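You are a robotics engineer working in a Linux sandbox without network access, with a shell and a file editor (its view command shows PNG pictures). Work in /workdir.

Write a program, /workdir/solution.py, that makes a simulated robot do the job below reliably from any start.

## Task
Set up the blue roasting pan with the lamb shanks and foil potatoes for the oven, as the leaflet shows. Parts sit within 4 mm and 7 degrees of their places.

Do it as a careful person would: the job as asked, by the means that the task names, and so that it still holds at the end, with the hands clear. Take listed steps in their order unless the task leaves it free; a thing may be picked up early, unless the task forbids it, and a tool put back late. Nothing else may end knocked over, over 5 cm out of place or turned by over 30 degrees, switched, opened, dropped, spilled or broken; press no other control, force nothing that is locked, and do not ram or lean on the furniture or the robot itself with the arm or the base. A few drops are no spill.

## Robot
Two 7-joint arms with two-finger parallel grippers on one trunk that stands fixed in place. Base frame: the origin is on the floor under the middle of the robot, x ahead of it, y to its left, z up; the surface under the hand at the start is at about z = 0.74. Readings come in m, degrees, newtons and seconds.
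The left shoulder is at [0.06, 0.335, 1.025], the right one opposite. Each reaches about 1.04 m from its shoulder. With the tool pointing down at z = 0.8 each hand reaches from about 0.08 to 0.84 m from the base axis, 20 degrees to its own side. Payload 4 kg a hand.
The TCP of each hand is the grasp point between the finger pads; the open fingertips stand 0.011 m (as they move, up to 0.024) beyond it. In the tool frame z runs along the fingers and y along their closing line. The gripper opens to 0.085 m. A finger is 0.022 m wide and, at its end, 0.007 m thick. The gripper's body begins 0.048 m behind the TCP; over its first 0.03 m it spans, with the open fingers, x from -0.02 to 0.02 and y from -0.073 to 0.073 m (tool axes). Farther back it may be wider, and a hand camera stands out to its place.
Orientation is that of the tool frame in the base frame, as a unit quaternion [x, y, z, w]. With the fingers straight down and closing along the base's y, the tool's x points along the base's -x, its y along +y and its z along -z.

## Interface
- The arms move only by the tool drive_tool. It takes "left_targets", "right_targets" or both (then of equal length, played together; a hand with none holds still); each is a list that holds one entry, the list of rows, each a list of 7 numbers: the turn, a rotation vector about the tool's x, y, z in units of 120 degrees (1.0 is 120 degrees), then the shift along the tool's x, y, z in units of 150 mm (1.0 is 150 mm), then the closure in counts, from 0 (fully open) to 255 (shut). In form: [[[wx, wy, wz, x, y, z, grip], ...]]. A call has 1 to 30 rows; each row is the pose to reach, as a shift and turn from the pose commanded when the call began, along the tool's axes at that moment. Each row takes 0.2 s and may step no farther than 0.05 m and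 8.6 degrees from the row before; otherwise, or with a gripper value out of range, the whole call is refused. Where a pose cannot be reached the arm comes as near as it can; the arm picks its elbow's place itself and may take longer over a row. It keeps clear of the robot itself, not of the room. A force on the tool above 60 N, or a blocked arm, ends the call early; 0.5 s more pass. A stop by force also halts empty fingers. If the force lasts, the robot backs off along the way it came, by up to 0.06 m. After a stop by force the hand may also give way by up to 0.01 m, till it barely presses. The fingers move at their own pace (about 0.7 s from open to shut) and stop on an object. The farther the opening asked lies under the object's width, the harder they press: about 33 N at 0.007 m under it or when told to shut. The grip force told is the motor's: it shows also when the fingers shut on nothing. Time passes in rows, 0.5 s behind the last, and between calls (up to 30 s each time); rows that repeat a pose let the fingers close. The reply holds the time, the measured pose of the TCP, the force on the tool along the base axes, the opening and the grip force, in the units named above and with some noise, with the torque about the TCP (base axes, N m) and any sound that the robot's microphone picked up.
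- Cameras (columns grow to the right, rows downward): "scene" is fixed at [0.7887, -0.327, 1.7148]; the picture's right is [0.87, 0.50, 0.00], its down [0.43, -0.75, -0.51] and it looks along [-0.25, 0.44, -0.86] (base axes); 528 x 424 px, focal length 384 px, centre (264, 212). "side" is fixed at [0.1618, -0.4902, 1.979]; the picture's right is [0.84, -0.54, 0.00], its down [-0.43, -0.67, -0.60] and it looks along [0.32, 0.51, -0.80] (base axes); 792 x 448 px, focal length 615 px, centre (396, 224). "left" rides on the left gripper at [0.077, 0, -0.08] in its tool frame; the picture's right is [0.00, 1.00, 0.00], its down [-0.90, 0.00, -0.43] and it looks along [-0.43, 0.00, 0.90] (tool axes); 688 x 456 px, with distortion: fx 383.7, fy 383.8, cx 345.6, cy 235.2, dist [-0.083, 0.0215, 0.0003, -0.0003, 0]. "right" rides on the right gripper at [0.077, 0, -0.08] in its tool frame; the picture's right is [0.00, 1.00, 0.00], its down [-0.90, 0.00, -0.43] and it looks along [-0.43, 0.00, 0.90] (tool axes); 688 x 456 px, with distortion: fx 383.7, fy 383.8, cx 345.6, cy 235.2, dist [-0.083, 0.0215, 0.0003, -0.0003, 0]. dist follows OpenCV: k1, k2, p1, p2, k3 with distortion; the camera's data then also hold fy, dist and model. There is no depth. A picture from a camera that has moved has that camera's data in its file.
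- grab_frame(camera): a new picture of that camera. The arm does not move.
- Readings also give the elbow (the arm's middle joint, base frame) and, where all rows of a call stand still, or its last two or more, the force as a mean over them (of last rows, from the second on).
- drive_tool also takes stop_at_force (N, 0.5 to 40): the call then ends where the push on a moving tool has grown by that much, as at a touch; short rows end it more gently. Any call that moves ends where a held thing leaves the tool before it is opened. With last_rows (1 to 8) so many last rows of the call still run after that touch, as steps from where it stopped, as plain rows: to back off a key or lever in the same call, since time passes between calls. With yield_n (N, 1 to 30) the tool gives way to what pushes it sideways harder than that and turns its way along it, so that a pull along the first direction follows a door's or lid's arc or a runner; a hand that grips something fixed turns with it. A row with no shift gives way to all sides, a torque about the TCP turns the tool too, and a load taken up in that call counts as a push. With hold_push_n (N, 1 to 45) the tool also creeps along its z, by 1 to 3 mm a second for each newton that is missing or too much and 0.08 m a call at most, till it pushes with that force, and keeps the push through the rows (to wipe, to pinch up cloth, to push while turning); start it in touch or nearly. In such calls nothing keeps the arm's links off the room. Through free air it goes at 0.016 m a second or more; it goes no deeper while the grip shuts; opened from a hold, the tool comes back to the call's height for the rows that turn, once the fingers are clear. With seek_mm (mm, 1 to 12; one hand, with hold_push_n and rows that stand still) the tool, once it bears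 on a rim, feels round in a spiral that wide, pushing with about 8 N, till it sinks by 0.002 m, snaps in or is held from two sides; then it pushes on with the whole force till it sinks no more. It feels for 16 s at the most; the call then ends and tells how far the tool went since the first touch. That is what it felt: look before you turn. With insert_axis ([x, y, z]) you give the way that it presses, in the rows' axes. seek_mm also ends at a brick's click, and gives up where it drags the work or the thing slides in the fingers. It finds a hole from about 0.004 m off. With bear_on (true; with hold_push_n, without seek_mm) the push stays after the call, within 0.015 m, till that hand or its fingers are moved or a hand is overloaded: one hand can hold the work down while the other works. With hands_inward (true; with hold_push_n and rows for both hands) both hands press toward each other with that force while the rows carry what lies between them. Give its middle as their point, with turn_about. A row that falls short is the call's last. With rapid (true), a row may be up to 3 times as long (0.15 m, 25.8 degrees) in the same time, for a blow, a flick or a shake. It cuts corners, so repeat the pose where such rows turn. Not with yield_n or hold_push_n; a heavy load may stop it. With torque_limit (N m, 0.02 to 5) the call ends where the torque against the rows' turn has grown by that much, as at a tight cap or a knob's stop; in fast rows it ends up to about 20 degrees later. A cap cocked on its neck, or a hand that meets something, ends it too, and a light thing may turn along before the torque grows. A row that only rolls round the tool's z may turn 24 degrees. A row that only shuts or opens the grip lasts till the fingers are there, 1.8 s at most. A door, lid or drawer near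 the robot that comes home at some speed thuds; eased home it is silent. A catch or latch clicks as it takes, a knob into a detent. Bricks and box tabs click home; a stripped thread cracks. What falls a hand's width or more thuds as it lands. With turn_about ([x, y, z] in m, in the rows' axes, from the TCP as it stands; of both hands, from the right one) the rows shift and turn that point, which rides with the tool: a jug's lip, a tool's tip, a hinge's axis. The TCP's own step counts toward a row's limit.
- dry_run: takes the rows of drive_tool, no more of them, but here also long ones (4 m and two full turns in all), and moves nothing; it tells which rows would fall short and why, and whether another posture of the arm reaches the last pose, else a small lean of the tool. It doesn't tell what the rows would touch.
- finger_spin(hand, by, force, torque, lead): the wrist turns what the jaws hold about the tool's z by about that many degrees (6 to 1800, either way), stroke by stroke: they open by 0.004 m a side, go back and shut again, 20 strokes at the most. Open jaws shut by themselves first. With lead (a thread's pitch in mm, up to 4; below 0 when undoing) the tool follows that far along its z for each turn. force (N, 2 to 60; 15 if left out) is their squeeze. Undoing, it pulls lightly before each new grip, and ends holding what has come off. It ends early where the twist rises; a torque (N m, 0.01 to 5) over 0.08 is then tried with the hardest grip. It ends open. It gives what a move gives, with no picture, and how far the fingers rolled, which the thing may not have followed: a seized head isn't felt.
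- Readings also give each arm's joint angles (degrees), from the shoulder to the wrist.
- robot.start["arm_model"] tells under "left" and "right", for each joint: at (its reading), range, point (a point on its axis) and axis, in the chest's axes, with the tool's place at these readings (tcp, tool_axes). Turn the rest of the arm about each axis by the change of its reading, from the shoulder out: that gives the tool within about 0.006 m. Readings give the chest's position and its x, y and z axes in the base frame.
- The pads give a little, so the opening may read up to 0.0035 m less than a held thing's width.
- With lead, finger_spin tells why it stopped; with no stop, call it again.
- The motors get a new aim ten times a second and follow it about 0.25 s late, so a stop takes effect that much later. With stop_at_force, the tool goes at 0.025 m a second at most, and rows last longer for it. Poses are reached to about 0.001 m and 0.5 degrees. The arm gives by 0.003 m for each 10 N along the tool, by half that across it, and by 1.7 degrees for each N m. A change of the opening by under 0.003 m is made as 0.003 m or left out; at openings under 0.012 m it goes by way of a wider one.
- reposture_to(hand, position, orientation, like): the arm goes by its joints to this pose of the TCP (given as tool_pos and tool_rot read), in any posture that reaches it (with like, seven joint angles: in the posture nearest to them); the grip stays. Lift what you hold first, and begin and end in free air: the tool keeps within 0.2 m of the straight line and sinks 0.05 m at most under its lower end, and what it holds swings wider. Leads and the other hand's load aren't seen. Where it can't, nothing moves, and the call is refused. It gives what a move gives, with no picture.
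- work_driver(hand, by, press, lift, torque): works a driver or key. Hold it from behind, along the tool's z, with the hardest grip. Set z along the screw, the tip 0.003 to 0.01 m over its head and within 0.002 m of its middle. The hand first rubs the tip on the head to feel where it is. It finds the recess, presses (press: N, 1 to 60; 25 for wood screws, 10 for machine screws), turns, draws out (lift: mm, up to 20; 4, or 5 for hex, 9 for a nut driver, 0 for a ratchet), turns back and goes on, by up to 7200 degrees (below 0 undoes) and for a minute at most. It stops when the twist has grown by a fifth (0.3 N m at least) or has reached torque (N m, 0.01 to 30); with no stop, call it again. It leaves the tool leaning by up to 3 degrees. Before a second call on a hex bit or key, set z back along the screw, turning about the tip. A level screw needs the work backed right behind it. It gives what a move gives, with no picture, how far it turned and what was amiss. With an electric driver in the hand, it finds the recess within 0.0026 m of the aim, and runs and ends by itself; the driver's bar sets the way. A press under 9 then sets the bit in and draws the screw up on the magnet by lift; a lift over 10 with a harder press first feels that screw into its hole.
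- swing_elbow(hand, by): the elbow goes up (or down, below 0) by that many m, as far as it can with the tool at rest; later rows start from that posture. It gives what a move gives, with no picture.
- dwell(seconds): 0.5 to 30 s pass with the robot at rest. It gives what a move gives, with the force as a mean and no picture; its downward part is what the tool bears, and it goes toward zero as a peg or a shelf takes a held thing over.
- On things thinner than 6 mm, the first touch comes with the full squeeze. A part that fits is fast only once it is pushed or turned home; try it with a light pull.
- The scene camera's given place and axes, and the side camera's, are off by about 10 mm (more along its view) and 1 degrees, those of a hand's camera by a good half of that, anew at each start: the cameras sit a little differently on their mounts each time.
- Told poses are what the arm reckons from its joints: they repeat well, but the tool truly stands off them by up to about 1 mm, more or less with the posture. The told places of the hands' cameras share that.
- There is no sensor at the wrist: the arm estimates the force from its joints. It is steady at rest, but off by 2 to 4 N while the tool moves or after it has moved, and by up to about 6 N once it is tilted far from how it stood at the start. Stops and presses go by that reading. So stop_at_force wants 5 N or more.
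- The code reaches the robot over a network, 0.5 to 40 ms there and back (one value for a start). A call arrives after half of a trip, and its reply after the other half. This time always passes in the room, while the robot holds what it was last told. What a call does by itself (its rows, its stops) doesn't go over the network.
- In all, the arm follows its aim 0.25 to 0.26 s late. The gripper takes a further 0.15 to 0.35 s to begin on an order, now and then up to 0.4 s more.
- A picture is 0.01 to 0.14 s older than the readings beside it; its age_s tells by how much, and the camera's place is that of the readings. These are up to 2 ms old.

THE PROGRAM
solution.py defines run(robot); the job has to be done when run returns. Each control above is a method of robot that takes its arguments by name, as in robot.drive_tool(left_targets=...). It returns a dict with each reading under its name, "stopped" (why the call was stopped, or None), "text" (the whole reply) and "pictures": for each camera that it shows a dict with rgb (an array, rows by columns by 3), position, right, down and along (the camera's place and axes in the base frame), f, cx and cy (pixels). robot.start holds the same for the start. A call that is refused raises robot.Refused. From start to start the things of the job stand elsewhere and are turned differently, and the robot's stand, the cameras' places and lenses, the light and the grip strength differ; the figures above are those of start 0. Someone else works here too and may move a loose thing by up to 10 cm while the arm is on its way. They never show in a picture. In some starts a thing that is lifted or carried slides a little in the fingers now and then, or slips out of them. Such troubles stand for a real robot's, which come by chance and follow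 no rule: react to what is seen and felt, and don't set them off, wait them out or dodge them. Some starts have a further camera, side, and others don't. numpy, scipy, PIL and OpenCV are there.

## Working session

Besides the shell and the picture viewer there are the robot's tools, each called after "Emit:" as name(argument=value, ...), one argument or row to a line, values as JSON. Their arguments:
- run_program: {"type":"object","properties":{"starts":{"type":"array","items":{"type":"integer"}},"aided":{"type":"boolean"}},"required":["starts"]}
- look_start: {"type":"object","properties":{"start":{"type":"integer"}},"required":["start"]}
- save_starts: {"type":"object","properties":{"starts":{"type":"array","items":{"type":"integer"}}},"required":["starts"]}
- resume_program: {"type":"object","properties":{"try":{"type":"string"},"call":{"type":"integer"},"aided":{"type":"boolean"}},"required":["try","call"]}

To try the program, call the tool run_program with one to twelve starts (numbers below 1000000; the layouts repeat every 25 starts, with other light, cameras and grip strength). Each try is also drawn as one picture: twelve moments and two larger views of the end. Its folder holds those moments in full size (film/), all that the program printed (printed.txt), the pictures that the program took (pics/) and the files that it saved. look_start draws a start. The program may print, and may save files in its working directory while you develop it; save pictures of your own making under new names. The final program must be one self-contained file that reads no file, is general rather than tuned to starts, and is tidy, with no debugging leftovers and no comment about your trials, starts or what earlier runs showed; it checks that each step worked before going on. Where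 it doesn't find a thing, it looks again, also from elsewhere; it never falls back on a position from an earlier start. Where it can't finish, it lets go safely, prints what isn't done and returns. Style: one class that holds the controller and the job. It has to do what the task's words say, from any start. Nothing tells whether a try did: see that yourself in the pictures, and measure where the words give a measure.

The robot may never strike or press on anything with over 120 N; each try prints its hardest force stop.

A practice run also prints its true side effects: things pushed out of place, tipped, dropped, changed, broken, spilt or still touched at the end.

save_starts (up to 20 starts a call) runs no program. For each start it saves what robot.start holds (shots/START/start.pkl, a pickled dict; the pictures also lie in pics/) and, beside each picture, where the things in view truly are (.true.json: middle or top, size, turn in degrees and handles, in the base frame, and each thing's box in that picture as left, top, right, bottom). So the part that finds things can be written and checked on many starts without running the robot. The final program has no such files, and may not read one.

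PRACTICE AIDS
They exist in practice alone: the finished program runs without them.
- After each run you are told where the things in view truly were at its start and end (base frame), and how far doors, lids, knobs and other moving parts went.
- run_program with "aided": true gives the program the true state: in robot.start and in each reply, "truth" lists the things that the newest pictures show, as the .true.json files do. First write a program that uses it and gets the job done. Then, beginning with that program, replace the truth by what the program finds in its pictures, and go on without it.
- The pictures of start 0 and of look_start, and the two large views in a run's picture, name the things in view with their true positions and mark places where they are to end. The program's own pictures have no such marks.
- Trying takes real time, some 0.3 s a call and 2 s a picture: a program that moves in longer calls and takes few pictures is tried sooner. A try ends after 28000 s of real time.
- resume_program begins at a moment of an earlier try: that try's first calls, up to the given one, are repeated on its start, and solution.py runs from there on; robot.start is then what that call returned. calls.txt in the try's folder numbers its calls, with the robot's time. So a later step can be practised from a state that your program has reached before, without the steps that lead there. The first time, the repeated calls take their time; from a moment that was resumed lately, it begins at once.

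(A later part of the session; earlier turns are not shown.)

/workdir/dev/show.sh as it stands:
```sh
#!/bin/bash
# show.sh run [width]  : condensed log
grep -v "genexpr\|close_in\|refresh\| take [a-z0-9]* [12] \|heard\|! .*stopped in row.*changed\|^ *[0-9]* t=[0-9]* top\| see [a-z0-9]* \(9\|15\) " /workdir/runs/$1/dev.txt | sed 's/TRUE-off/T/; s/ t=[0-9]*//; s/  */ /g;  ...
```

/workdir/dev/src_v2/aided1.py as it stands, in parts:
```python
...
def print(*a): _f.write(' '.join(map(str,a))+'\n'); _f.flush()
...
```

```bash
cd /workdir; for r in 010_start0 010_start1 013_start7 013_start22 013_start9 014_start9 014_start12 014_start16 014_start18; do echo "## $r"; dev/show.sh $r 140 | grep " take \| took \|carried" | awk '/ take /{n=$3" "$5" "$6" "$(NF-5)} / took /{t=$0; sub(/.*took /,"",t)} /carried/{c=$0; sub(/.*carried /,"",c); sub(/ \[[^]]*\] [-0-9.]* /," ",c); print n, "|", t, "|", c}' | head -13; done
```

```text
## 010_start0
divider8 x0 w3 (0,0) | 0.0029 T [0.2 0.3 -0.1] -0 tilt 0 | 0.0029 T [0.2 0.5 -3.2] -0 tilt 0
rest7 x0 w4 (0,0) | 0.0038 T [0.7 0.2 0.2] -0 tilt 0 | 0.0038 T [1. 0. 0.7] 0 tilt 0
rack0 x0 w18 (35,0) | 0.0176 T [-0. 0.1 -0.] -1 tilt 0 | 0.0176 T [-0.5 0. -0.1] -0 tilt 1
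shank2 x-14 w55 (10,29) | 0.0541 T [0.6 1.1 -1.4] 1 tilt 0 | 0.0541 T [-0.1 1.2 -1.8] 1 tilt 1
shank2 x-4 w52 (0,30) | 0.0515 T [0.3 0.4 0.] -0 tilt 0 | 0.0515 T [-0.4 0.5 -0.3] 0 tilt 1
shank1 x-4 w52 (0,0) | 0.0515 T [0.2 0.3 -0.8] -1 tilt 0 | 0.0515 T [0.1 -0.5 -1.1] -0 tilt 1
potato5 x0 w51 (0,-20) | 0.0483 T [-1.3 -1. 0.8] -4 tilt 46 | 0.048 T [-1.2 0.8 6.5] -3 tilt 47
potato5 x0 w79 (-10,0) | 0.0794 T [0.7 -1.8 -1.1] 1 tilt 56 | 0.0794 T [0.5 -1. -0.7] 1 tilt 56
potato4 x0 w51 (0,-20) | 0.0496 T [-0.8 1.5 0.1] 0 tilt 0 | 0.0496 T [-1.1 1. 0.3] -0 tilt 0
potato3 x0 w51 (0,0) | 0.0518 T [-0. 0.2 0.] 0 tilt 1 | 0.0515 T [-2.8 0. 0.9] 4 tilt 3
potato6 x0 w51 (0,0) | 0.0515 T [-1.2 0.1 -1.4] -2 tilt 2 | 0.0499 T [-0.4 1.2 -2.8] -3 tilt 6
potato4 x0 w79 (5,0) | 0.0794 T [-0. -0.5 -2.1] -0 tilt 0 | 0.0794 T [-0.5 0.3 -2.7] -0 tilt 0
potato5 x0 w79 (-10,0) | 0.0774 T [2.2 -2.5 -5.9] 0 tilt 46 | 0.0774 T [1.7 -2.1 -5.5] 1 tilt 46
## 010_start1
divider8 x0 w3 (0,0) | 0.0028 T [-0.3 -0.3 0.] 0 tilt 0 | 0.0028 T [0. 0.1 0.1] 0 tilt 0
rest7 x0 w4 (10,0) | 0.004 T [0.1 -0.7 -1.] 0 tilt 0 | 0.004 T [-0.4 -0.3 -0.5] 0 tilt 1
rack0 x0 w18 (19,34) | 0.0176 T [-0.8 -0.4 -0.] -0 tilt 0 | 0.0176 T [-0.1 -1. -0.3] 0 tilt 1
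shank2 x-14 w55 (0,30) | 0.0536 T [1. -0. 0.6] 0 tilt 0 | 0.0536 T [1.6 0.1 0.2] -0 tilt 0
shank1 x-4 w52 (0,0) | 0.0512 T [0.9 -0.3 0.9] 0 tilt 0 | 0.0512 T [0.5 -0.3 0.6] -0 tilt 0
potato5 x0 w51 (0,-20) | 0.0496 T [0.6 0.8 -0.3] -1 tilt 1 | 0.0496 T [0.5 0.9 -0.7] -0 tilt 2
potato4 x0 w51 (0,-20) | 0.0508 T [0. -1. -0.4] -0 tilt 0 | 0.0504 T [-0.1 -0.6 -0.8] -0 tilt 1
potato3 x0 w51 (10,0) | 0.052 T [-0.2 0.1 -0.] -1 tilt 0 | 0.0492 T [-0.6 0.7 -4.6] -1 tilt 11
potato3 x0 w51 (10,0) | 0.052 T [-0. 0.1 1.6] 1 tilt 0 | 0.052 T [-0.3 -0.3 1.9] 1 tilt 0
potato6 x0 w51 (0,0) | 0.0516 T [0.5 -0.3 0.3] -3 tilt 1 | 0.0516 T [-0.4 0.1 0.2] -3 tilt 2
## 013_start7
divider8 x0 w3 (0,0) | 0.0027 T [0.4 1.2 2.7] -0 tilt 0 | 0.0027 T [0.6 -0.5 2.6] -0 tilt 0
rest7 x0 w4 (0,0) | 0.0039 T [-1.5 -0.2 -1.8] 0 tilt 0 | 0.0039 T [0. -0.1 -1.9] 0 tilt 0
rack0 x0 w18 (10,0) | 0.0179 T [0.4 -0. -1.6] -0 tilt 0 | 0.0179 T [1.5 -0.2 -1.4] -0 tilt 1
shank2 x-4 w52 (0,20) | 0.0534 T [-0.2 1.3 -2.7] 1 tilt 0 | 0.0534 T [-0.3 1.2 -3.2] 1 tilt 1
shank1 x-4 w52 (10,0) | 0.0526 T [0.5 0. -1.7] -1 tilt 0 | 0.0526 T [-0.7 0.4 -1.5] -0 tilt 0
shank1 x-4 w52 (-10,-10) | 0.0526 T [-1.6 -0.7 -1.1] -1 tilt 0 | 0.0526 T [-1.1 -0.9 -1.] -1 tilt 0
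shank1 x-4 w52 (-10,-10) | 0.0534 T [-0.4 -0.3 -0.7] 0 tilt 0 | 0.0534 T [0.1 0.2 -1.5] -0 tilt 0
potato3 x0 w79 (10,0) | 0.0784 T [0.4 0.8 -0.9] -5 tilt 0 | 0.0784 T [0.1 -0.4 -1.5] -4 tilt 0
potato6 x0 w79 (5,0) | 0.0792 T [0.5 1.3 -1.] -1 tilt 0 | 0.0792 T [-0.5 0.2 -1.1] -0 tilt 0
potato5 x0 w51 (0,0) | 0.0519 T [-1.3 0.4 -0.4] -2 tilt 1 | 0.0519 T [-1.3 0.1 -1.5] -1 tilt 1
potato4 x0 w51 (0,0) | 0.0519 T [0. -0.5 0.9] 1 tilt 0 | 0.0519 T [-0. -0.4 0.9] 1 tilt 0
## 013_start22
divider8 x0 w3 (0,0) | 0.0028 T [0.9 -0.5 0.6] 0 tilt 0 | 0.0028 T [0.6 0. 0.4] 0 tilt 0
divider8 x0 w3 (10,0) | 0.0028 T [0.2 -0.4 0.2] 0 tilt 0 | 0.0028 T [-0. -0.5 0.8] 0 tilt 0
rest7 x0 w4 (30,0) | 0.004 T [0.8 -0.9 -0.8] -0 tilt 0 | 0.004 T [0.4 -0.4 -0.8] -0 tilt 1
rack0 x0 w18 (14,26) | 0.0176 T [-0.6 -0.5 1.4] -0 tilt 0 | 0.0176 T [-0.3 0. 0.7] 0 tilt 0
shank2 x-14 w55 (10,29) | 0.054 T [1.3 -1. 1.9] -1 tilt 0 | 0.054 T [0.8 -1.2 1.] -0 tilt 0
shank1 x-4 w52 (0,0) | 0.0512 T [-1.5 -0.5 1.3] 0 tilt 0 | 0.0512 T [-1.2 -0.1 1.1] 1 tilt 0
potato3 x0 w79 (10,0) | 0.0796 T [-0.7 -0.5 0.2] 0 tilt 0 | 0.0796 T [-0.6 0.5 -0.1] 0 tilt 0
potato6 x0 w51 (0,-20) | 0.0504 T [0.4 -0.6 0.1] -4 tilt 1 | 0.0504 T [0.2 -0.4 0.3] -4 tilt 1
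potato5 x0 w51 (10,0) | 0.0504 T [-0.3 -0.5 0.3] 4 tilt 164 | 0.0504 T [-0.4 -0.6 0.2] 4 tilt 164
potato5 x0 w51 (10,10) | 0.0488 T [0.7 -0.6 -2.] -0 tilt 154 | 0.0488 T [0.6 -1.2 -2.5] -0 tilt 154
potato4 x0 w51 (0,0) | 0.052 T [-0.3 0.3 0.] 0 tilt 0 | 0.052 T [-0.5 0.4 0.1] 0 tilt 0
## 013_start9
divider8 x0 w3 (0,0) | 0.0029 T [-0.2 -0.6 -0.1] -0 tilt 0 | 0.0029 T [0.4 -0.5 -0.3] -0 tilt 1
rest7 x0 w4 (0,0) | 0.004 T [1.8 -0.2 -0.4] 0 tilt 0 | 0.004 T [0.5 -0.1 -0.5] 0 tilt 0
rack0 x0 w18 (24,6) | 0.0176 T [0.6 0.1 -0.1] -0 tilt 0 | 0.0176 T [-0.1 -0.6 0.2] 1 tilt 0
shank2 x4 w46 (0,10) | 0.0475 T [-0.6 -0.4 -0.2] -1 tilt 150 | 0.0444 T [-5.7 -1. 1.6] -19 tilt 119
shank2 x4 w46 (0,10) | 0.0475 T [-0.6 -0.4 -0.2] -1 tilt 150 | 0.0444 T [-5.7 -0.7 1.4] -19 tilt 118
shank2 x-14 w55 (0,20) | 0.0561 T [0.5 -0.1 -1.5] 0 tilt 145 | 0.0561 T [0.4 0.1 -1.6] -0 tilt 150
shank1 x-4 w52 (-10,0) | 0.0513 T [-1.4 -0.1 -1.3] -0 tilt 0 | 0.0499 T [-5.5 -0.2 6.9] -0 tilt 43
shank1 x4 w46 (0,0) | 0.0464 T [0.1 -0.3 -0.] 0 tilt 0 | 0.0464 T [-0.7 -0.2 1.3] 0 tilt 6
shank1 x-4 w52 (-10,0) | 0.0519 T [-0.4 -0.3 1.1] 1 tilt 0 | 0.0519 T [-0.6 -0.7 1.5] 1 tilt 1
shank2 x-14 w55 (0,30) | 0.0543 T [-0.1 1. -1.1] 0 tilt 180 | 0.0543 T [-0.9 0.4 -1.7] -0 tilt 179
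shank1 x-4 w52 (-10,0) | 0.0524 T [-0.1 -0.5 -0.3] -1 tilt 0 | 0.0519 T [0.5 -0.8 0.4] -0 tilt 2
potato6 x0 w51 (0,-20) | 0.0504 T [0.2 -0.7 -0.2] -1 tilt 1 | 0.048 T [1.4 -3.9 -4.8] 2 tilt 12
potato6 x0 w51 (0,-20) | 0.0504 T [-0.4 -2. -1.4] 1 tilt 2 | 0.0493 T [0.5 -3.6 -3.3] 2 tilt 6
## 014_start9
divider8 d0 x0 (0,0) | 0.0029 T [0.8 0. -1.4] -0 tilt 0 | 0.0029 T [0.5 -0.1 -1.] -0 tilt 0
divider8 d0 x0 (0,0) | 0.0029 T [0.8 0. -1.4] -0 tilt 0 | 0.0029 T [0.8 -0. 1.1] -0 tilt 15
divider8 d0 x0 (-10,0) | 0.0029 T [-0.5 0.1 -0.6] -0 tilt 0 | 0.0029 T [-0. 0.1 0.] -0 tilt 0
rest7 d0 x0 (0,0) | 0.004 T [0.3 -0.4 0.2] 0 tilt 0 | 0.004 T [-0.4 -0.4 0.5] -0 tilt 0
rack0 d0 x0 (24,6) | 0.018 T [0.7 0. -1.] -1 tilt 0 | 0.018 T [1.3 -0.2 -0.8] -0 tilt 0
shank2 d8 x-24 (0,20) | 0.0561 T [0.8 0.5 -1.4] -0 tilt 0 | 0.0561 T [0.8 0.3 -2.1] -0 tilt 0
shank1 d8 x-14 (-10,0) | 0.0548 T [-2.3 -0.1 -0.9] 1 tilt 0 | 0.0543 T [-1.9 0.2 -0.8] 1 tilt 0
potato6 d0 x0 (0,-20) | 0.0504 T [0.1 -2. -0.9] -2 tilt 2 | 0.048 T [1.9 -4.1 -5.5] 2 tilt 13
potato6 d0 x0 (0,-20) | 0.0488 T [-0.3 -0.9 2.4] 0 tilt 15 | 0.0488 T [-0.3 -0.6 2.2] -0 tilt 15
potato5 d0 x0 (0,-20) | 0.0504 T [-1. -0.9 -1.] -1 tilt 3 | 0.0493 T [1. -2.3 -3.1] 2 tilt 8
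potato4 d0 x0 (0,0) | 0.0513 T [1.4 -0.3 -1.5] -2 tilt 3 | 0.0484 T [2. 0.5 -8.] -2 tilt 15
potato4 d0 x0 (20,0) | 0.0493 T [0.6 -0.3 -0.1] -0 tilt 4 | 0.046 T [0.8 -0.7 -4.9] 3 tilt 12
## 014_start12
divider8 d0 x0 (0,0) | 0.0029 T [-0. 0.5 0.8] -0 tilt 0 | 0.0029 T [0.3 0.3 0.6] -0 tilt 0
rest7 d0 x0 (0,0) | 0.004 T [0.1 0.2 -0.9] 0 tilt 0 | 0.004 T [0.2 0.4 -0.2] -0 tilt 0
rack0 d0 x0 (14,14) | 0.0177 T [0.4 -0.4 0.] -1 tilt 0 | 0.0177 T [0. -0.4 -0.3] -0 tilt 0
shank1 d0 x-24 (0,30) | 0.054 T [-0.2 -0.3 0.7] 0 tilt 0 | 0.054 T [-0.2 -0.1 0.1] -1 tilt 0
shank2 d0 x-24 (0,-30) | 0.054 T [-0.8 -1.1 -1.] 0 tilt 0 | 0.054 T [-1.7 -0.5 -0.9] -0 tilt 1
shank2 d0 x-24 (0,-30) | 0.054 T [-0.8 -1.1 -1.] 0 tilt 0 | 0.054 T [-1.7 -1.3 -0.9] -1 tilt 1
shank2 d0 x-24 (0,-25) | 0.0547 T [-0.8 0.1 0.4] -1 tilt 1 | 0.0547 T [-0.5 0.5 -0.7] 0 tilt 1
shank2 d0 x-24 (0,-25) | 0.0547 T [-0.8 0.1 0.4] -1 tilt 1 | 0.0547 T [-0.9 -0.8 -0.4] -1 tilt 2
shank2 d0 x-14 (0,-25) | 0.0547 T [-1.1 1. 1.] 1 tilt 1 | 0.0547 T [-2.2 -0.1 1.1] 0 tilt 1
shank2 d8 x-14 (0,0) | 0.054 T [0.1 -0.4 0.1] -0 tilt 11 | 0.054 T [-0. -0.3 -0.5] -0 tilt 1
potato3 d0 x0 (0,-20) | 0.0496 T [1.8 -0.9 0.1] -1 tilt 0 | 0.0496 T [1.3 -0.6 -0.3] -1 tilt 0
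potato6 d0 x0 (0,-20) | 0.0492 T [-0.5 0.6 -0.2] -3 tilt 1 | 0.0492 T [-0.2 0.9 -0.2] -3 tilt 1
potato5 d0 x0 (0,0) | 0.0521 T [-0.9 -0. 0.1] 2 tilt 1 | 0.0521 T [-0.1 0.6 0.] 2 tilt 1
## 014_start16
divider8 d0 x0 (0,0) | 0.0027 T [0.7 0.3 1.7] -0 tilt 0 | 0.0027 T [0.4 -0.8 1.2] -0 tilt 0
rest7 d0 x0 (0,0) | 0.0039 T [-0.8 0.6 -2.2] -0 tilt 0 | 0.0039 T [-0.5 0.2 -2.7] 0 tilt 0
rack0 d0 x0 (30,-17) | 0.0177 T [0.2 0.9 -0.3] 0 tilt 0 | 0.0177 T [-0. 0.5 -0.5] 0 tilt 0
shank2 d8 x-24 (0,25) | 0.0543 T [-0.4 0.7 -0.5] -0 tilt 1 | 0.0543 T [-0.6 0.9 -1.2] 1 tilt 1
shank1 d8 x-14 (10,0) | 0.0537 T [0.5 0.7 -0.4] 1 tilt 30 | 0.0537 T [0.8 0.5 -0.1] -0 tilt 30
shank 43, 29) 1. | 0.0552 T [-1.2 -0. 0.1] -1 tilt 30 | 0.0552 T [-1.5 0.7 -0.1] -1 tilt 30
shank1 d8 x-14 (0,0) | 0.0537 T [0.2 0.8 0.4] 0 tilt 30 | 0.0537 T [0.4 0.9 0.5] 0 tilt 30
potato4 d8 x0 (0,-20) | 0.0501 T [-1.2 0.9 -1.9] -1 tilt 4 | 0.0489 T [-1.7 1.5 -2.8] 1 tilt 8
potato6 d8 x0 (0,-20) | 0.0504 T [-0.4 0.8 0.4] -4 tilt 1 | 0.0483 T [-2.3 2.6 -4.5] 1 tilt 12
potato6 d8 x0 (10,10) | 0.0789 T [-0.1 -0.1 0.1] -2 tilt 0 | 0.0789 T [-0.2 -1. -0.5] -2 tilt 0
potato3 d0 x0 (0,0) | 0.0519 T [1.8 0.6 -0.1] -1 tilt 1 | 0.0519 T [0.9 0.8 0.1] -2 tilt 1
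potato5 d0 x0 (0,0) | 0.0519 T [-1. -0.5 0.] -1 tilt 1 | 0.0519 T [-1.1 -0.9 0.] -2 tilt 1
## 014_start18
divider8 d0 x0 (0,0) | 0.0027 T [-1.1 -0.7 0.2] 0 tilt 0 | 0.0027 T [-1.2 0.4 0.8] 0 tilt 0
divider8 d0 x0 (0,0) | 0.0027 T [-1.1 -0.7 0.2] 0 tilt 0 | 0.0027 T [0.7 -0.2 0.9] -0 tilt 14
divider8 d0 x0 (-10,0) | 0.0027 T [-1.5 -0.1 0.] 0 tilt 0 | 0.0027 T [-1.9 -0.2 0.3] 0 tilt 0
rest7 d0 x0 (0,0) | 0.0042 T [1.1 -0.1 -1.1] -0 tilt 0 | 0.0042 T [0.4 -0.6 -1.4] 0 tilt 1
rack0 d0 x0 (19,-5) | 0.0175 T [-0.5 0.4 -0.8] 0 tilt 0 | 0.0175 T [2.2 -0.2 -4.8] -4 tilt 2
shank2 d0 x-24 (0,30) | 0.0536 T [0.5 -0.2 1.1] -0 tilt 0 | 0.0536 T [1. -0.2 1.4] 0 tilt 0
shank1 d8 x-14 (0,0) | 0.0536 T [-2. -0.1 -2.5] 0 tilt 0 | 0.0536 T [-1.6 0.6 -2.9] 1 tilt 0
potato4 d0 x0 (0,-20) | 0.049 T [-0.7 0.8 -0.3] -1 tilt 0 | 0.049 T [-0.9 1.1 -0.1] -1 tilt 0
potato3 d0 x0 (0,-20) | 0.0498 T [-0.7 -0.4 -0.4] 1 tilt 1 | 0.0498 T [-0.9 -1.2 -0.5] 1 tilt 1
potato5 d0 x0 (0,0) | 0.0521 T [0.3 -0.2 0.1] -1 tilt 0 | 0.0517 T [0.1 -0.5 1.7] -1 tilt 3
potato6 d0 x0 (0,0) | 0.0521 T [-0.5 0.4 0.1] 2 tilt 0 | 0.0521 T [0.4 0.1 -0.9] 2 tilt 1
```

```bash
cd /workdir; ls dev; for r in 003 004 005 006; do echo "== $r"; wc -l runs/${r}_start0/solution.py; head -c 700 runs/${r}_start0/printed.txt; done; sed -n 1,60p runs/006_start0/solution.py | cut -c1-160 | tail -45
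```

```text
ba.pkl
ba.py
base.py
brief.sh
c0.npy
cal.pkl
data.py
e1.py
e2.py
e3.py
e4.py
e5.py
geo.py
layouts.py
lib.py
m1.py
m2.py
m3.py
mont.py
o.txt
odd.sh
potD.pkl
prof.npy
show.sh
src_v1
src_v2
sub.py
t_ba.py
t_cal.py
t_cal2.py
t_col.py
t_det.py
t_det2.py
t_ext.py
t_fit.py
t_grip.py
t_map.py
t_pan.py
t_plan.py
t_pot.py
t_pot2.py
t_pot3.py
t_pot4.py
t_pot5.py
t_pot6.py
t_prof.py
t_share.py
t_side.py
t_st.py
t_tilt.py
t_v.py
t_v2.py
t_v3.py
t_v4.py
t_v5.py
t_x.py
trace.py
x_d1.py
x_drop.py
x_wall.py
== 003
59 runs/003_start0/solution.py
['Refused', 'start']
left go [0.55 0.35 1.05] err [-0.3 -0.5  0.1] F [1.3, -0.8, 0.1] J [34.7, 4.2, 41.4, 113.5, -12.1, 28.8, -165.6] el [0.0928, 0.316, 1.4439] None []
time_s: 1.5
left_tool_pos: [0.5497, 0.3495, 1.0501]
left_tool_rot: [-0.001, 0.953, 0.002, 0.302]
left_force: [1.3, -0.8, 0.1]
left_wrist_torque: [0.05, 0.27, 0.23]
left_opening: 0.0851
left_finger_force: 0.1
left_joint angles: [34.7, 4.2, 41.4, 113.5, -12.1, 28.8, -165.6]
left_elbow: [0.0928, 0.316, 1.4439]
right_tool_pos: [0.3759, 0.0104, 1.0486]
right_tool_rot: [0.0, 1.0, 0.0, -0.001]
right_force: [0.3, 0.2, -0.5]
right_wrist_torque: [0.05, -0.02, 0.06]
right_opening: 0.0851
right_finger_force: 0.0
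right_joint angles: [47.6== 004
111 runs/004_start0/solution.py
repo right [ -4.   5.  -0. 100.   0.  74.   4.] 4.509747244882934e-16
  -> [-2.7, 5.2, 0.9, 100.4, 0.1, 74.5, 3.6] [0.4, -0.3501, 1.0497] 7.3 None
repo left [-2. 26. -0. 77. -0. 77.  2.] 4.965068306494546e-16
  -> [-3.7, 26.1, -1.9, 77.4, 0.9, 76.5, 1.8] [0.5503, 0.3503, 1.02] 15.3 None
time_s: 15.3
left_tool_pos: [0.5503, 0.3503, 1.02]
left_tool_rot: [1.0, 0.0, 0.0, -0.001]
left_force: [1.1, 0.2, 1.2]
left_wrist_torque: [0.19, 0.19, 0.15]
left_opening: 0.0851
left_finger_force: 0.1
left_joint angles: [-3.7, 26.1, -1.9, 77.4, 0.9, 76.5, 1.8]
left_elbow: [0.2441, 0.347, 1.4031]
right_tool_pos: [0.4, -0.3501, 1.0499]
right_tool_rot: [1.0, 0.002, -0.001, 0.002]
right_force: [0.3, 1.2, 0.0]
righ== 005
90 runs/005_start0/solution.py
repo right [ -4.   5.  -0. 100.   0.  74.   4.] 4.509747244882934e-16
  -> [0.1, 5.0, 4.0, 100.7, -0.3, 74.3, 4.0] [0.3997, -0.35, 1.0496] 7.3 None
repo left [ 15.  29.  -0.  76.  -0.  75. -15.] 2.9893669801409083e-16
  -> [14.5, 29.2, -0.3, 76.0, 0.1, 75.0, -14.8] [0.5505, 0.1996, 0.9998] 14.4 None
left go [0.55 0.15 0.92] err [-0.1  0.1  0.8] F [-2.2, -1.1, 1.1] J [-34.9, 51.6, -48.7, 93.9, -19.5, 47.8, 103.3] el [0.3241, 0.5231, 1.2901] None []
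repo right [  7.  34.  -0.  91. -72.  71. 120.] 4.449557262054371e-16
  -> [4.8, 33.5, -2.6, 90.6, -70.9, 69.8, 119.0] [0.5497, 0.0072, 1.0685] 24.1 None
right go [0.55   0.0716 0.9912] err [-0.2 -0.4 -0.4] F [1.5, 0.2, 0.5] J [10.9, 41.6, -4.6, 92== 006
95 runs/006_start0/solution.py
repo right [ -4.   5.  -0. 100.   0.  74.   4.] 4.509747244882934e-16
  -> [-0.2, 4.9, 4.1, 100.7, -0.6, 74.3, 4.4] [0.3998, -0.3506, 1.0503] 7.3 None
repo left [ 3. 34. -0. 68. -0. 78. -3.] 1.2412670766236366e-16
  -> [2.1, 33.7, -1.4, 68.2, 0.5, 78.1, -3.6] [0.6001, 0.3004, 1.0003] 15.0 None
floor [-0.0407 -0.065   0.0243] [-0.9, -0.7, 1.3] 0.0573 stopped in row 8 (left hand): the force on the tool changed by as much as was asked; the c
wall 0.043 [-0.039  -0.1176  0.0657] [0.4, 4.3, 1.0] 0.0576 
wall 0.036 [-0.04  -0.104  0.06 ] [-2.1, 2.9, 2.9] 0.0573 stopped in row 10 (left hand): the force on the tool changed by as much as was asked; the 
wall 0.028 [-0.0395 -0.1038  0.0523] [0.5, 1.4,        return [[*(w*k/n/120),*(d*k/n/0.15),s.grip[h]] for k in range(1,n+1)]
    def go(s,h,p,R=None,grip=None,step=0.045,**kw):
        if R is None: R=s.pose[h][1]
        if grip is not None: s.grip[h]=grip
        rows=s.rows(h,p,R,step)
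        assert len(rows)<=30
        rows=[[float(v) for v in r] for r in rows]
        o=s.r.drive_tool(**{h+'_targets':[rows]},**kw); s.last=o
        s.pose[h]=(np.array(p,float),R)
        pm=np.array(o[h+'_tool_pos'])
        print(h,'go',np.round(p,4),'err',np.round((pm-p)*1000,1),'F',o[h+'_force'],'J',o[h+'_joint angles'],'el',o[h+'_elbow'],o['stopped'],list(o.get('pictures
        if o['stopped'] or np.linalg.norm(pm-p)>0.005:
            print(o['text']); s.pose[h]=(pm,Rot.from_quat(o[h+'_tool_rot']))
        return o
    def camgo(s,h,target,dist,R):
        a=R.apply([-0.43,0,0.903]); c=np.array(target)-a*dist
        return s.go(h,c-R.apply(CAM_P),R)
    def snap(s,h,name):
        o=s.r.grab_frame(camera=h); p=o['pictures'][h]
        pickle.dump(dict(p,tool_pos=o.get(h+'_tool_pos'),tool_rot=o.get(h+'_tool_rot'),truth=o.get('truth')),open(name+'.pkl','wb'))
        cv2.imwrite(name+'.png',p['rgb'][...,::-1]); return o
class Kin:
    def __init__(s,start,h):
        m=start['arm_model'][h]; s.q0=np.radians(m['at']); s.lim=np.radians(m['range'])
        c=np.array(start['chest position']); s.pt=np.array(m['point'])+c; s.ax=np.array(m['axis']); s.ax/=np.linalg.norm(s.ax,axis=1)[:,None]
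        s.tcp=np.array(m['tcp'])+c; s.R=Rot.from_matrix(np.array(m['tool_axes']).T).as_matrix()
    def fk(s,q):
        R=np.eye(3); t=np.zeros(3); P=[];A=[]
        for i in range(7):
            p=R@s.pt[i]+t; a=R@s.ax[i]; P.append(p);A.append(a)
            Q=cv2.Rodrigues(a*(q[i]-s.q0[i]))[0]; R=Q@R; t=Q@(t-p)+p
        return R@s.tcp+t,R@s.R,np.array(P),np.array(A)
    def ik(s,p,R,q,qn=None,it=60):
        q=np.array(q,float)
        for k in range(it):
            x,Rx,P,A=s.fk(q)
            e=np.r_[p-x,0.3*cv2.Rodrigues(R@Rx.T)[0].ravel()]
            J=np.vstack([np.cross(A,x-P).T,0.3*A.T])
            Ji=J.T@np.linalg.inv(J@J.T+1e-4*np.eye(6))
            d=Ji@e
            if qn is not None and k<it-10:
                g=np.zeros(7); g[2]=qn-q[2]; d+=0.5*(np.eye(7)-Ji@J)@g
            q=np.clip(q+d*min(1,0.3/max(1e-9,abs(d).max())),s.lim[:,0],s.lim[:,1])
        return q,np.linalg.norm(e)
def ori(yaw,tilt=0,az=0):
```

```bash
cd /workdir; dev/show.sh 014_start18 140 | grep -A12 "seat shank (0, 43, 29) try 1"; sed -n 103,112p runs/014_start18/calls.txt | cut -c1-200;  dev/show.sh 014_start12 140 | grep -A22 "MAKE-WAY shank2" | grep -v " see " | head -24; grep -h refresh-fixed runs/014_start{12,16,18,9}/dev.txt | awk '{print $4,$5,$6}' | sort | awk '{a[$1]=a[$1]" "$2":"$3} END{for(k in a) print k,a[k]}'
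```

```text
 99 == seat shank (0, 43, 29) try 1 cpu 21
101 see shank1 1 1.0 [21.9 344.1 32.7] 1.9 m0.77 other 0.43 T [-0.6 -0.4 1.3] 0 tilt 0
101 take shank1 c87 d8 x-14 w55 o72 r59 (0,0) -> [0.1 43. 29.] -0.1
106 took 0.0536 T [-2. -0.1 -2.5] 0 tilt 0
108 carried 0.0536 [-14.2 43.9 119.7] -0.0 T [-1.6 0.6 -2.9] 1 tilt 0
109 lowered [1.1 -0.6 8.3] [2.0, -0.8, -1.5] 0.0536 T [-0.7 -0.4 6.] 1 tilt 0
110 PUSHED shank (0, 109, 29) [0. 3. 0.] drive_tool set_fingers let_go let_go
111 released 0.0593 T [0.3 -0.4 0.] 1 tilt 0
113 see shank1 1 1.0 [0.5 43. 26.8] 0.2 m0.77 other 0.34 T [-0.2 -0.4 2.2] 1 tilt 0
113 SEATED shank1 (0, 43, 29) [0.4 0. -2.2] T [0.3 -0.4 0.] 1 tilt 0
113 == seat potato (48, -110, 28) try 1 cpu 23
115 see potato4 1 1.0 [-252.8 -25. 19.] 162.8 m0.90 other 0.15 T [-0.2 0.3 0.] 0 tilt 0
115 take potato4 c72 d0 x0 w51 o68 r55 (0,-20) -> [47.8 -110.1 28.] 179.9
103 230.6 s grab_frame
104 232.1 s drive_tool
105 234.9 s drive_tool
106 237.1 s drive_tool
107 238.5 s drive_tool
108 241.8 s drive_tool
109 245.0 s drive_tool
110 246.3 s drive_tool
111 247.9 s drive_tool
112 249.4 s drive_tool
 84 MAKE-WAY shank2
 84 take shank2 c34 d0 x-24 w57 o74 r74 (0,-30) -> [-184. 250. 24.] 178.0
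 89 took 0.054 T [-0.8 -1.1 -1.] 0 tilt 0
 91 carried 0.054 [-159.5 241.9 118.2] -1.9 T [-1.7 -0.5 -0.9] -0 tilt 1
 94 BLOCKED [0.1 0.4 10.3] [0.1, 0.0, -1.2] 0.054 T [-1.3 -1.9 9.] -0 tilt 0
 96 carried 0.054 [16.2 359.8 118.4] -2.5 T [-1.7 -1.3 -0.9] -1 tilt 1
 99 lowered [-0.5 -1.1 2.1] [1.1, -0.3, -2.2] 0.054 T [-1.1 0.8 0.1] -1 tilt 1
101 released 0.0735 T [-174.1 -124.9 10.] -1 tilt 0
103 == seat shank (0, 43, 29) try 2 cpu 23
103 MAKE-WAY shank2
103 take shank2 c35 d0 x-24 w57 o74 r74 (0,-25) -> [-184. 250. 24.] 177.8
108 took 0.0547 T [-0.8 0.1 0.4] -1 tilt 1
110 carried 0.0547 [-160.3 242.9 118.7] -2.0 T [-0.5 0.5 -0.7] 0 tilt 1
113 BLOCKED [-0.1 -0.7 9.] [0.9, 0.2, -2.5] 0.0547 T [-0.4 0.2 8.] -1 tilt 2
115 carried 0.0547 [17.2 360.6 117.4] -2.3 T [-0.9 -0.8 -0.4] -1 tilt 2
118 lowered [-0.5 -0.6 2.5] [0.9, 1.5, -4.7] 0.0547 T [-0.3 -0.2 2.1] -0 tilt 2
120 released 0.0739 T [-173.7 -124.6 10.] -1 tilt 0
122 == seat shank (0, 43, 29) try 3 cpu 26
122 MAKE-WAY shank2
122 take shank2 c35 d0 x-14 w55 o72 r72 (0,-25) -> [-184. 250. 24.] 177.4
127 took 0.0547 T [-1.1 1. 1.] 1 tilt 1
129 carried 0.0547 [-170.1 242.5 117.3] -2.4 T [-2.2 -0.1 1.1] 0 tilt 1
132 lowered [0.8 0. 1.6] [-0.3, 0.5, -1.6] 0.0547 T [-2.3 -0.9 -1.] -2 tilt 10
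134 released 0.072 T [-2.4 0.1 -2.] -2 tilt 11
divider  d105:m0.71 d109:m0.84 d37:m0.94 d45:m0.93 d45:m0.95 d49:m0.96 d49:m0.96 d51:m0.96 d60:m0.90 d61:m0.93 d62:m0.92 d68:m0.86 d68:m0.90 d68:m0.95 d68:m0.95 d69:m0.87 d70:m0.84 d70:m0.87 d70:m0.89 d70:m0.95 d72:m0.85 d72:m0.94 d74:m0.94 d75:m0.94 d76:m0.78 d76:m0.85 d76:m0.87 d77:m0.94 d80:m0.86 d81:m0.85 d82:m0.94 d83:m0.86 d83:m0.88 d84:m0.79 d84:m0.94 d86:m0.89 d86:m0.93 d93:m0.90 d95:m0.88 d95:m0.91
rest  d39:m0.83 d41:m0.84 d47:m0.87 d48:m0.85 d49:m0.82 d51:m0.81 d52:m0.82 d52:m0.85 d53:m0.86 d54:m0.81 d54:m0.82 d55:m0.85 d56:m0.82 d57:m0.83 d61:m0.85 d61:m0.85 d61:m0.86 d63:m0.81 d63:m0.84 d63:m0.84 d63:m0.85
rack  d49:m0.87 d51:m0.91 d52:m0.95 d53:m0.86 d53:m0.87 d53:m0.92 d53:m0.95 d54:m0.96 d55:m0.91 d55:m0.92 d55:m0.94 d57:m0.95 d58:m0.95 d59:m0.92 d59:m0.93 d59:m0.94 d60:m0.94 d60:m0.95 d60:m0.95 d61:m0.93 d61:m0.94 d62:m0.88 d62:m0.95 d62:m0.95 d63:m0.92 d63:m0.94 d64:m0.95 d65:m0.91 d65:m0.94 d66:m0.90 d67:m0.92 d69:m0.81 d7:m0.89 d7:m0.90 d7:m0.96 d70:m0.87 d70:m0.90 d71:m0.91 d72:m0.90 d78:m0.89 d81:m0.93 d9:m0.95
```

```bash
cd /workdir; cat runs/006_start0/printed.txt | cut -c1-110 | tail -22; cat > dev/x_open.py <<'E'
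import numpy as np
def run(robot):
    def show(tag,o):
        print(tag,o['left_opening'],o['left_finger_force'],np.round(np.array(o['left_tool_pos'])*1000,1),o['left_force'],[(np.round(np.array(t['centre'])*1000).astype(int).tolist(),t['yaw'],t['tilt']) for t in o.get('truth',[]) if t['name']=='lamb shank'])
    show('start',robot.start)
    for op in (54,57,60,63,66,69):
        o=robot.drive_tool(left_targets=[[[0,0,0,0,0,0,255*(1-op/85.5)]]*3]); show(op,o)
E
cp dev/x_open.py solution.py
```

```text
repo right [ -4.   5.  -0. 100.   0.  74.   4.] 4.509747244882934e-16
  -> [-0.2, 4.9, 4.1, 100.7, -0.6, 74.3, 4.4] [0.3998, -0.3506, 1.0503] 7.3 None
repo left [ 3. 34. -0. 68. -0. 78. -3.] 1.2412670766236366e-16
  -> [2.1, 33.7, -1.4, 68.2, 0.5, 78.1, -3.6] [0.6001, 0.3004, 1.0003] 15.0 None
floor [-0.0407 -0.065   0.0243] [-0.9, -0.7, 1.3] 0.0573 stopped in row 8 (left hand): the force on the tool c
wall 0.043 [-0.039  -0.1176  0.0657] [0.4, 4.3, 1.0] 0.0576 
wall 0.036 [-0.04  -0.104  0.06 ] [-2.1, 2.9, 2.9] 0.0573 stopped in row 10 (left hand): the force on the tool
wall 0.028 [-0.0395 -0.1038  0.0523] [0.5, 1.4, 0.4] 0.0573 stopped in row 9 (left hand): the force on the too
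wall 0.02 [-0.0401 -0.1038  0.0449] [-0.3, 1.5, 0.9] 0.0573 stopped in row 10 (left hand): the force on the to
wall 0.012 [-0.0392 -0.1029  0.0364] [-1.2, 0.7, -0.8] 0.0573 stopped in row 10 (left hand): the force on the 
wallL 0.02 [-0.0395  0.1039  0.0444] [-1.2, -2.2, 1.0] 0.0573 stopped in row 11 (left hand): the force on the 
wall near [-0.083   0.035   0.0429] [0.7, -1.7, 1.8] 0.0573 stopped in row 3 (left hand): the force on the too
floor closed [-0.0403  0.0354  0.0285] [-0.4, 0.4, 0.6] 0.0 stopped in row 7 (left hand): the force on the too
floor open [-0.0398  0.0348  0.0156] [-0.5, 1.1, 0.5] 0.0851 stopped in row 8 (left hand): the force on the to
table [-0.1291 -0.1151  0.0191] [0.3, -1.2, 1.4] 0.0573 stopped in row 10 (left hand): the force on the tool c
20 0.0784 82.1; 40 0.0723 83.2; 60 0.0653 84.3; 80 0.0582 85.2; 100 0.0525 86.3; 130 0.0413 87.4; 170 0.0285 8
```

Emit:
resume_program(
  try="014_start18",
  call=109,
  aided=true,
)

```text
start 18: the program ran to its end; ended at 253 s after 6 calls; force stops 0; side effects: roast divider is still touched; picture: runs/015_start18/film.png
truly, at the start (base frame, m): pan divider middle [0.428, 0.427, 0.762], turned 55.0 degrees; bone rest middle [0.467, 0.592, 0.761], turned -124.0 degrees; potato rack middle [0.831, 0.043, 0.768], turned -94.0 degrees; lamb shank middle [0.701, 0.659, 0.779], turned 2.0 degrees; lamb shank middle [0.699, 0.567, 0.779], turned -5.0 degrees; foil-wrapped potato middle [0.427, 0.29, 0.764], turned 163.0 degrees; foil-wrapped potato middle [0.317, 0.178, 0.764], turned -7.0 degrees; foil-wrapped potato middle [0.428, 0.073, 0.764], turned 28.0 degrees; foil-wrapped potato middle [0.656, -0.065, 0.764], turned -3.0 degrees; blue roasting pan middle [0.68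, 0.315, 0.766], turned -90.0 degrees; red meat board middle [0.7, 0.613, 0.745], turned -92.0 degrees; flame ring middle [0.58, -0.22, 0.746], turned -90.0 degrees; gas knob middle [0.513, -0.31, 0.752], turned -90.0 degrees
truly, at the end (base frame, m): pan divider middle [0.681, 0.315, 0.767], turned 90.0 degrees; bone rest middle [0.726, 0.392, 0.766], turned -90.0 degrees; potato rack middle [0.679, 0.239, 0.773], turned -91.0 degrees; lamb shank middle [0.68, 0.358, 0.774], turned 0.0 degrees; lamb shank middle [0.681, 0.429, 0.774], turned -2.0 degrees; foil-wrapped potato middle [0.427, 0.29, 0.764], turned 163.0 degrees; foil-wrapped potato middle [0.317, 0.178, 0.764], turned -7.0 degrees; foil-wrapped potato middle [0.428, 0.073, 0.764], turned 28.0 degrees; foil-wrapped potato middle [0.656, -0.065, 0.764], turned -3.0 degrees; blue roasting pan middle [0.68, 0.315, 0.766], turned -90.0 degrees; leaflet middle [0.932, 0.36, 0.873], turned -90.0 degrees; red meat board middle [0.7, 0.613, 0.745], turned -92.0 degrees; gas jet middle [0.515, -0.37, 0.749], turned -90.0 degrees; inner crown middle [0.513, -0.497, 0.748], turned -90.0 degrees; gas knob middle [0.513, -0.31, 0.752], turned -90.0 degrees
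start 0.0536 39.0 [666.6 357.7 797.9] [2.0, -0.8, -1.5] [([679, 358, 780], 1.0, 0), ([681, 424, 774], 0.0, 0)]
54 0.0551 13.1 [666.9 356.9 799.6] [0.8, 0.6, 1.6] [([680, 357, 774], 0.0, 0), ([681, 428, 774], -2.0, 0)]
57 0.0578 2.4 [666.3 357.6 798.6] [-1.0, 1.6, 2.3] [([680, 358, 774], 0.0, 0), ([681, 429, 774], -2.0, 0)]
60 0.0604 0.2 [666.1 358.4 798.4] [1.2, 2.5, 0.2] [([680, 358, 774], 0.0, 0), ([681, 429, 774], -2.0, 0)]
63 0.0631 0.1 [666.2 357.9 798.3] [0.8, 2.0, -0.7] [([680, 358, 774], 0.0, 0), ([681, 429, 774], -2.0, 0)]
66 0.0665 0.1 [666.6 357.5 798.2] [1.3, 0.9, -1.6] [([680, 358, 774], 0.0, 0), ([681, 429, 774], -2.0, 0)]
69 0.0695 0.0 [666.7 358.  798.2] [2.7, 1.2, -2.1] [([680, 358, 774], 0.0, 0), ([681, 429, 774], -2.0, 0)]
```

```bash
cd /workdir; sed -i 's/for op in (54,57,60,63,66,69):/for op in (46,49.5,53,56.5,60,63,66,69):/' dev/x_open.py; cp dev/x_open.py solution.py
```

```text
(no output)
```

Emit:
resume_program(
  try="014_start18",
  call=109,
  aided=true,
)

```text
start 18: the program ran to its end; ended at 255 s after 8 calls; force stops 0; side effects: roast divider is still touched; picture: runs/016_start18/film.png
truly, at the start (base frame, m): pan divider middle [0.428, 0.427, 0.762], turned 55.0 degrees; bone rest middle [0.467, 0.592, 0.761], turned -124.0 degrees; potato rack middle [0.831, 0.043, 0.768], turned -94.0 degrees; lamb shank middle [0.701, 0.659, 0.779], turned 2.0 degrees; lamb shank middle [0.699, 0.567, 0.779], turned -5.0 degrees; foil-wrapped potato middle [0.427, 0.29, 0.764], turned 163.0 degrees; foil-wrapped potato middle [0.317, 0.178, 0.764], turned -7.0 degrees; foil-wrapped potato middle [0.428, 0.073, 0.764], turned 28.0 degrees; foil-wrapped potato middle [0.656, -0.065, 0.764], turned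 -3.0 degrees; blue roasting pan middle [0.68, 0.315, 0.766], turned -90.0 degrees; red meat board middle [0.7, 0.613, 0.745], turned -92.0 degrees; flame ring middle [0.58, -0.22, 0.746], turned -90.0 degrees; gas knob middle [0.513, -0.31, 0.752], turned -90.0 degrees
truly, at the end (base frame, m): pan divider middle [0.681, 0.315, 0.767], turned 90.0 degrees; bone rest middle [0.726, 0.392, 0.766], turned -90.0 degrees; potato rack middle [0.679, 0.239, 0.773], turned -91.0 degrees; lamb shank middle [0.68, 0.357, 0.774], turned 0.0 degrees; lamb shank middle [0.681, 0.429, 0.774], turned -2.0 degrees; foil-wrapped potato middle [0.427, 0.29, 0.764], turned 163.0 degrees; foil-wrapped potato middle [0.317, 0.178, 0.764], turned -7.0 degrees; foil-wrapped potato middle [0.428, 0.073, 0.764], turned 28.0 degrees; foil-wrapped potato middle [0.656, -0.065, 0.764], turned -3.0 degrees; blue roasting pan middle [0.68, 0.315, 0.766], turned -90.0 degrees; leaflet middle [0.932, 0.36, 0.873], turned -90.0 degrees; red meat board middle [0.7, 0.613, 0.745], turned -92.0 degrees; gas jet middle [0.515, -0.37, 0.749], turned -90.0 degrees; inner crown middle [0.513, -0.497, 0.748], turned -90.0 degrees; gas knob middle [0.513, -0.31, 0.752], turned -90.0 degrees
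start 0.0536 39.0 [666.6 357.7 797.9] [2.0, -0.8, -1.5] [([679, 358, 780], 1.0, 0), ([681, 424, 774], 0.0, 0)]
46 0.0536 39.0 [666.5 357.6 797.8] [2.1, -0.5, -2.0] [([679, 358, 779], 1.0, 0), ([681, 424, 774], 0.0, 0)]
49.5 0.0543 26.1 [666.5 357.7 798.1] [2.0, -0.1, -1.9] [([679, 358, 780], 1.0, 0), ([681, 424, 774], 0.0, 0)]
53 0.0551 12.2 [666.8 357.5 797.5] [-0.2, -0.5, 1.1] [([679, 358, 779], 1.0, 1), ([681, 425, 774], 0.0, 0)]
56.5 0.0566 1.7 [666.8 356.8 800.3] [2.3, 0.0, 1.3] [([680, 357, 774], 0.0, 1), ([681, 427, 774], -2.0, 0)]
60 0.0597 0.0 [666.5 358.3 799. ] [2.4, -1.1, 0.9] [([680, 357, 774], 0.0, 0), ([681, 427, 774], -2.0, 0)]
63 0.0627 0.0 [666.6 357.6 798.3] [2.3, 0.6, -0.3] [([680, 357, 774], 0.0, 0), ([681, 428, 774], -2.0, 0)]
66 0.0657 0.0 [666.6 358.1 798.1] [2.7, -0.9, -1.1] [([680, 357, 774], 0.0, 0), ([681, 429, 774], -2.0, 0)]
69 0.0688 0.0 [666.7 357.5 798.2] [2.3, 0.4, -1.0] [([680, 357, 774], 0.0, 0), ([681, 429, 774], -2.0, 0)]
```

```bash
cd /workdir; cat > dev/x_open.py <<'E'
import numpy as np, cv2
def run(robot):
    ims=[]
    def show(tag,o):
        print(tag,o['left_opening'],o['left_finger_force'],np.round(np.array(o['left_tool_pos'])*1000,1),np.round(o['left_tool_rot'],3),o['left_force'],[(np.round(np.array(t['centre'])*1000).astype(int).tolist(),t['yaw'],t['tilt']) for t in o.get('truth',[]) if t['name']=='lamb shank'])
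        ims.append(cv2.resize(robot.grab_frame(camera='left')['pictures']['left']['rgb'][170:456,130:560,::-1],None,fx=1.6,fy=1.6,interpolation=cv2.INTER_CUBIC))
    show('start',robot.start)
    for op in (52,56,66):
        o=robot.drive_tool(left_targets=[[[0,0,0,0,0,0,255*(1-op/85.5)]]*3]); show(op,o)
    cv2.imwrite('steps.png',np.clip(1.6*np.vstack([np.hstack(ims[:2]),np.hstack(ims[2:])]),0,255).astype(np.uint8))
E
cp dev/x_open.py solution.py
```

```text
(no output)
```

Emit:
resume_program(
  try="014_start18",
  call=109,
  aided=true,
)

```text
start 18: the program ran to its end; ended at 250 s after 7 calls; force stops 0; side effects: roast divider is still touched; picture: runs/017_start18/film.png
truly, at the start (base frame, m): pan divider middle [0.428, 0.427, 0.762], turned 55.0 degrees; bone rest middle [0.467, 0.592, 0.761], turned -124.0 degrees; potato rack middle [0.831, 0.043, 0.768], turned -94.0 degrees; lamb shank middle [0.701, 0.659, 0.779], turned 2.0 degrees; lamb shank middle [0.699, 0.567, 0.779], turned -5.0 degrees; foil-wrapped potato middle [0.427, 0.29, 0.764], turned 163.0 degrees; foil-wrapped potato middle [0.317, 0.178, 0.764], turned -7.0 degrees; foil-wrapped potato middle [0.428, 0.073, 0.764], turned 28.0 degrees; foil-wrapped potato middle [0.656, -0.065, 0.764], turned -3.0 degrees; blue roasting pan middle [0.68, 0.315, 0.766], turned -90.0 degrees; red meat board middle [0.7, 0.613, 0.745], turned -92.0 degrees; flame ring middle [0.58, -0.22, 0.746], turned -90.0 degrees; gas knob middle [0.513, -0.31, 0.752], turned -90.0 degrees
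truly, at the end (base frame, m): pan divider middle [0.681, 0.315, 0.767], turned 90.0 degrees; bone rest middle [0.726, 0.392, 0.766], turned -90.0 degrees; potato rack middle [0.679, 0.239, 0.773], turned -91.0 degrees; lamb shank middle [0.68, 0.357, 0.774], turned 0.0 degrees; lamb shank middle [0.681, 0.429, 0.774], turned -2.0 degrees; foil-wrapped potato middle [0.427, 0.29, 0.764], turned 163.0 degrees; foil-wrapped potato middle [0.317, 0.178, 0.764], turned -7.0 degrees; foil-wrapped potato middle [0.428, 0.073, 0.764], turned 28.0 degrees; foil-wrapped potato middle [0.656, -0.065, 0.764], turned -3.0 degrees; blue roasting pan middle [0.68, 0.315, 0.766], turned -90.0 degrees; leaflet middle [0.932, 0.36, 0.873], turned -90.0 degrees; red meat board middle [0.7, 0.613, 0.745], turned -92.0 degrees; gas jet middle [0.515, -0.37, 0.749], turned -90.0 degrees; inner crown middle [0.513, -0.497, 0.748], turned -90.0 degrees; gas knob middle [0.513, -0.31, 0.752], turned -90.0 degrees
start 0.0536 39.0 [666.6 357.7 797.9] [ 1.     0.    -0.001  0.003] [2.0, -0.8, -1.5] [([679, 358, 780], 1.0, 0), ([681, 424, 774], 0.0, 0)]
52 0.0547 16.4 [666.6 357.9 797.9] [1.    0.    0.    0.003] [2.0, -0.3, -1.7] [([679, 358, 780], 1.0, 0), ([681, 424, 774], 0.0, 0)]
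56 0.0562 3.6 [666.7 356.7 800.1] [1.    0.    0.001 0.002] [3.7, 0.2, 4.9] [([680, 357, 774], 0.0, 1), ([681, 428, 774], -2.0, 0)]
66 0.0654 0.0 [666.8 358.6 797.9] [1.    0.    0.001 0.001] [1.8, 1.6, 0.3] [([680, 357, 774], 0.0, 0), ([681, 429, 774], -2.0, 0)]
```

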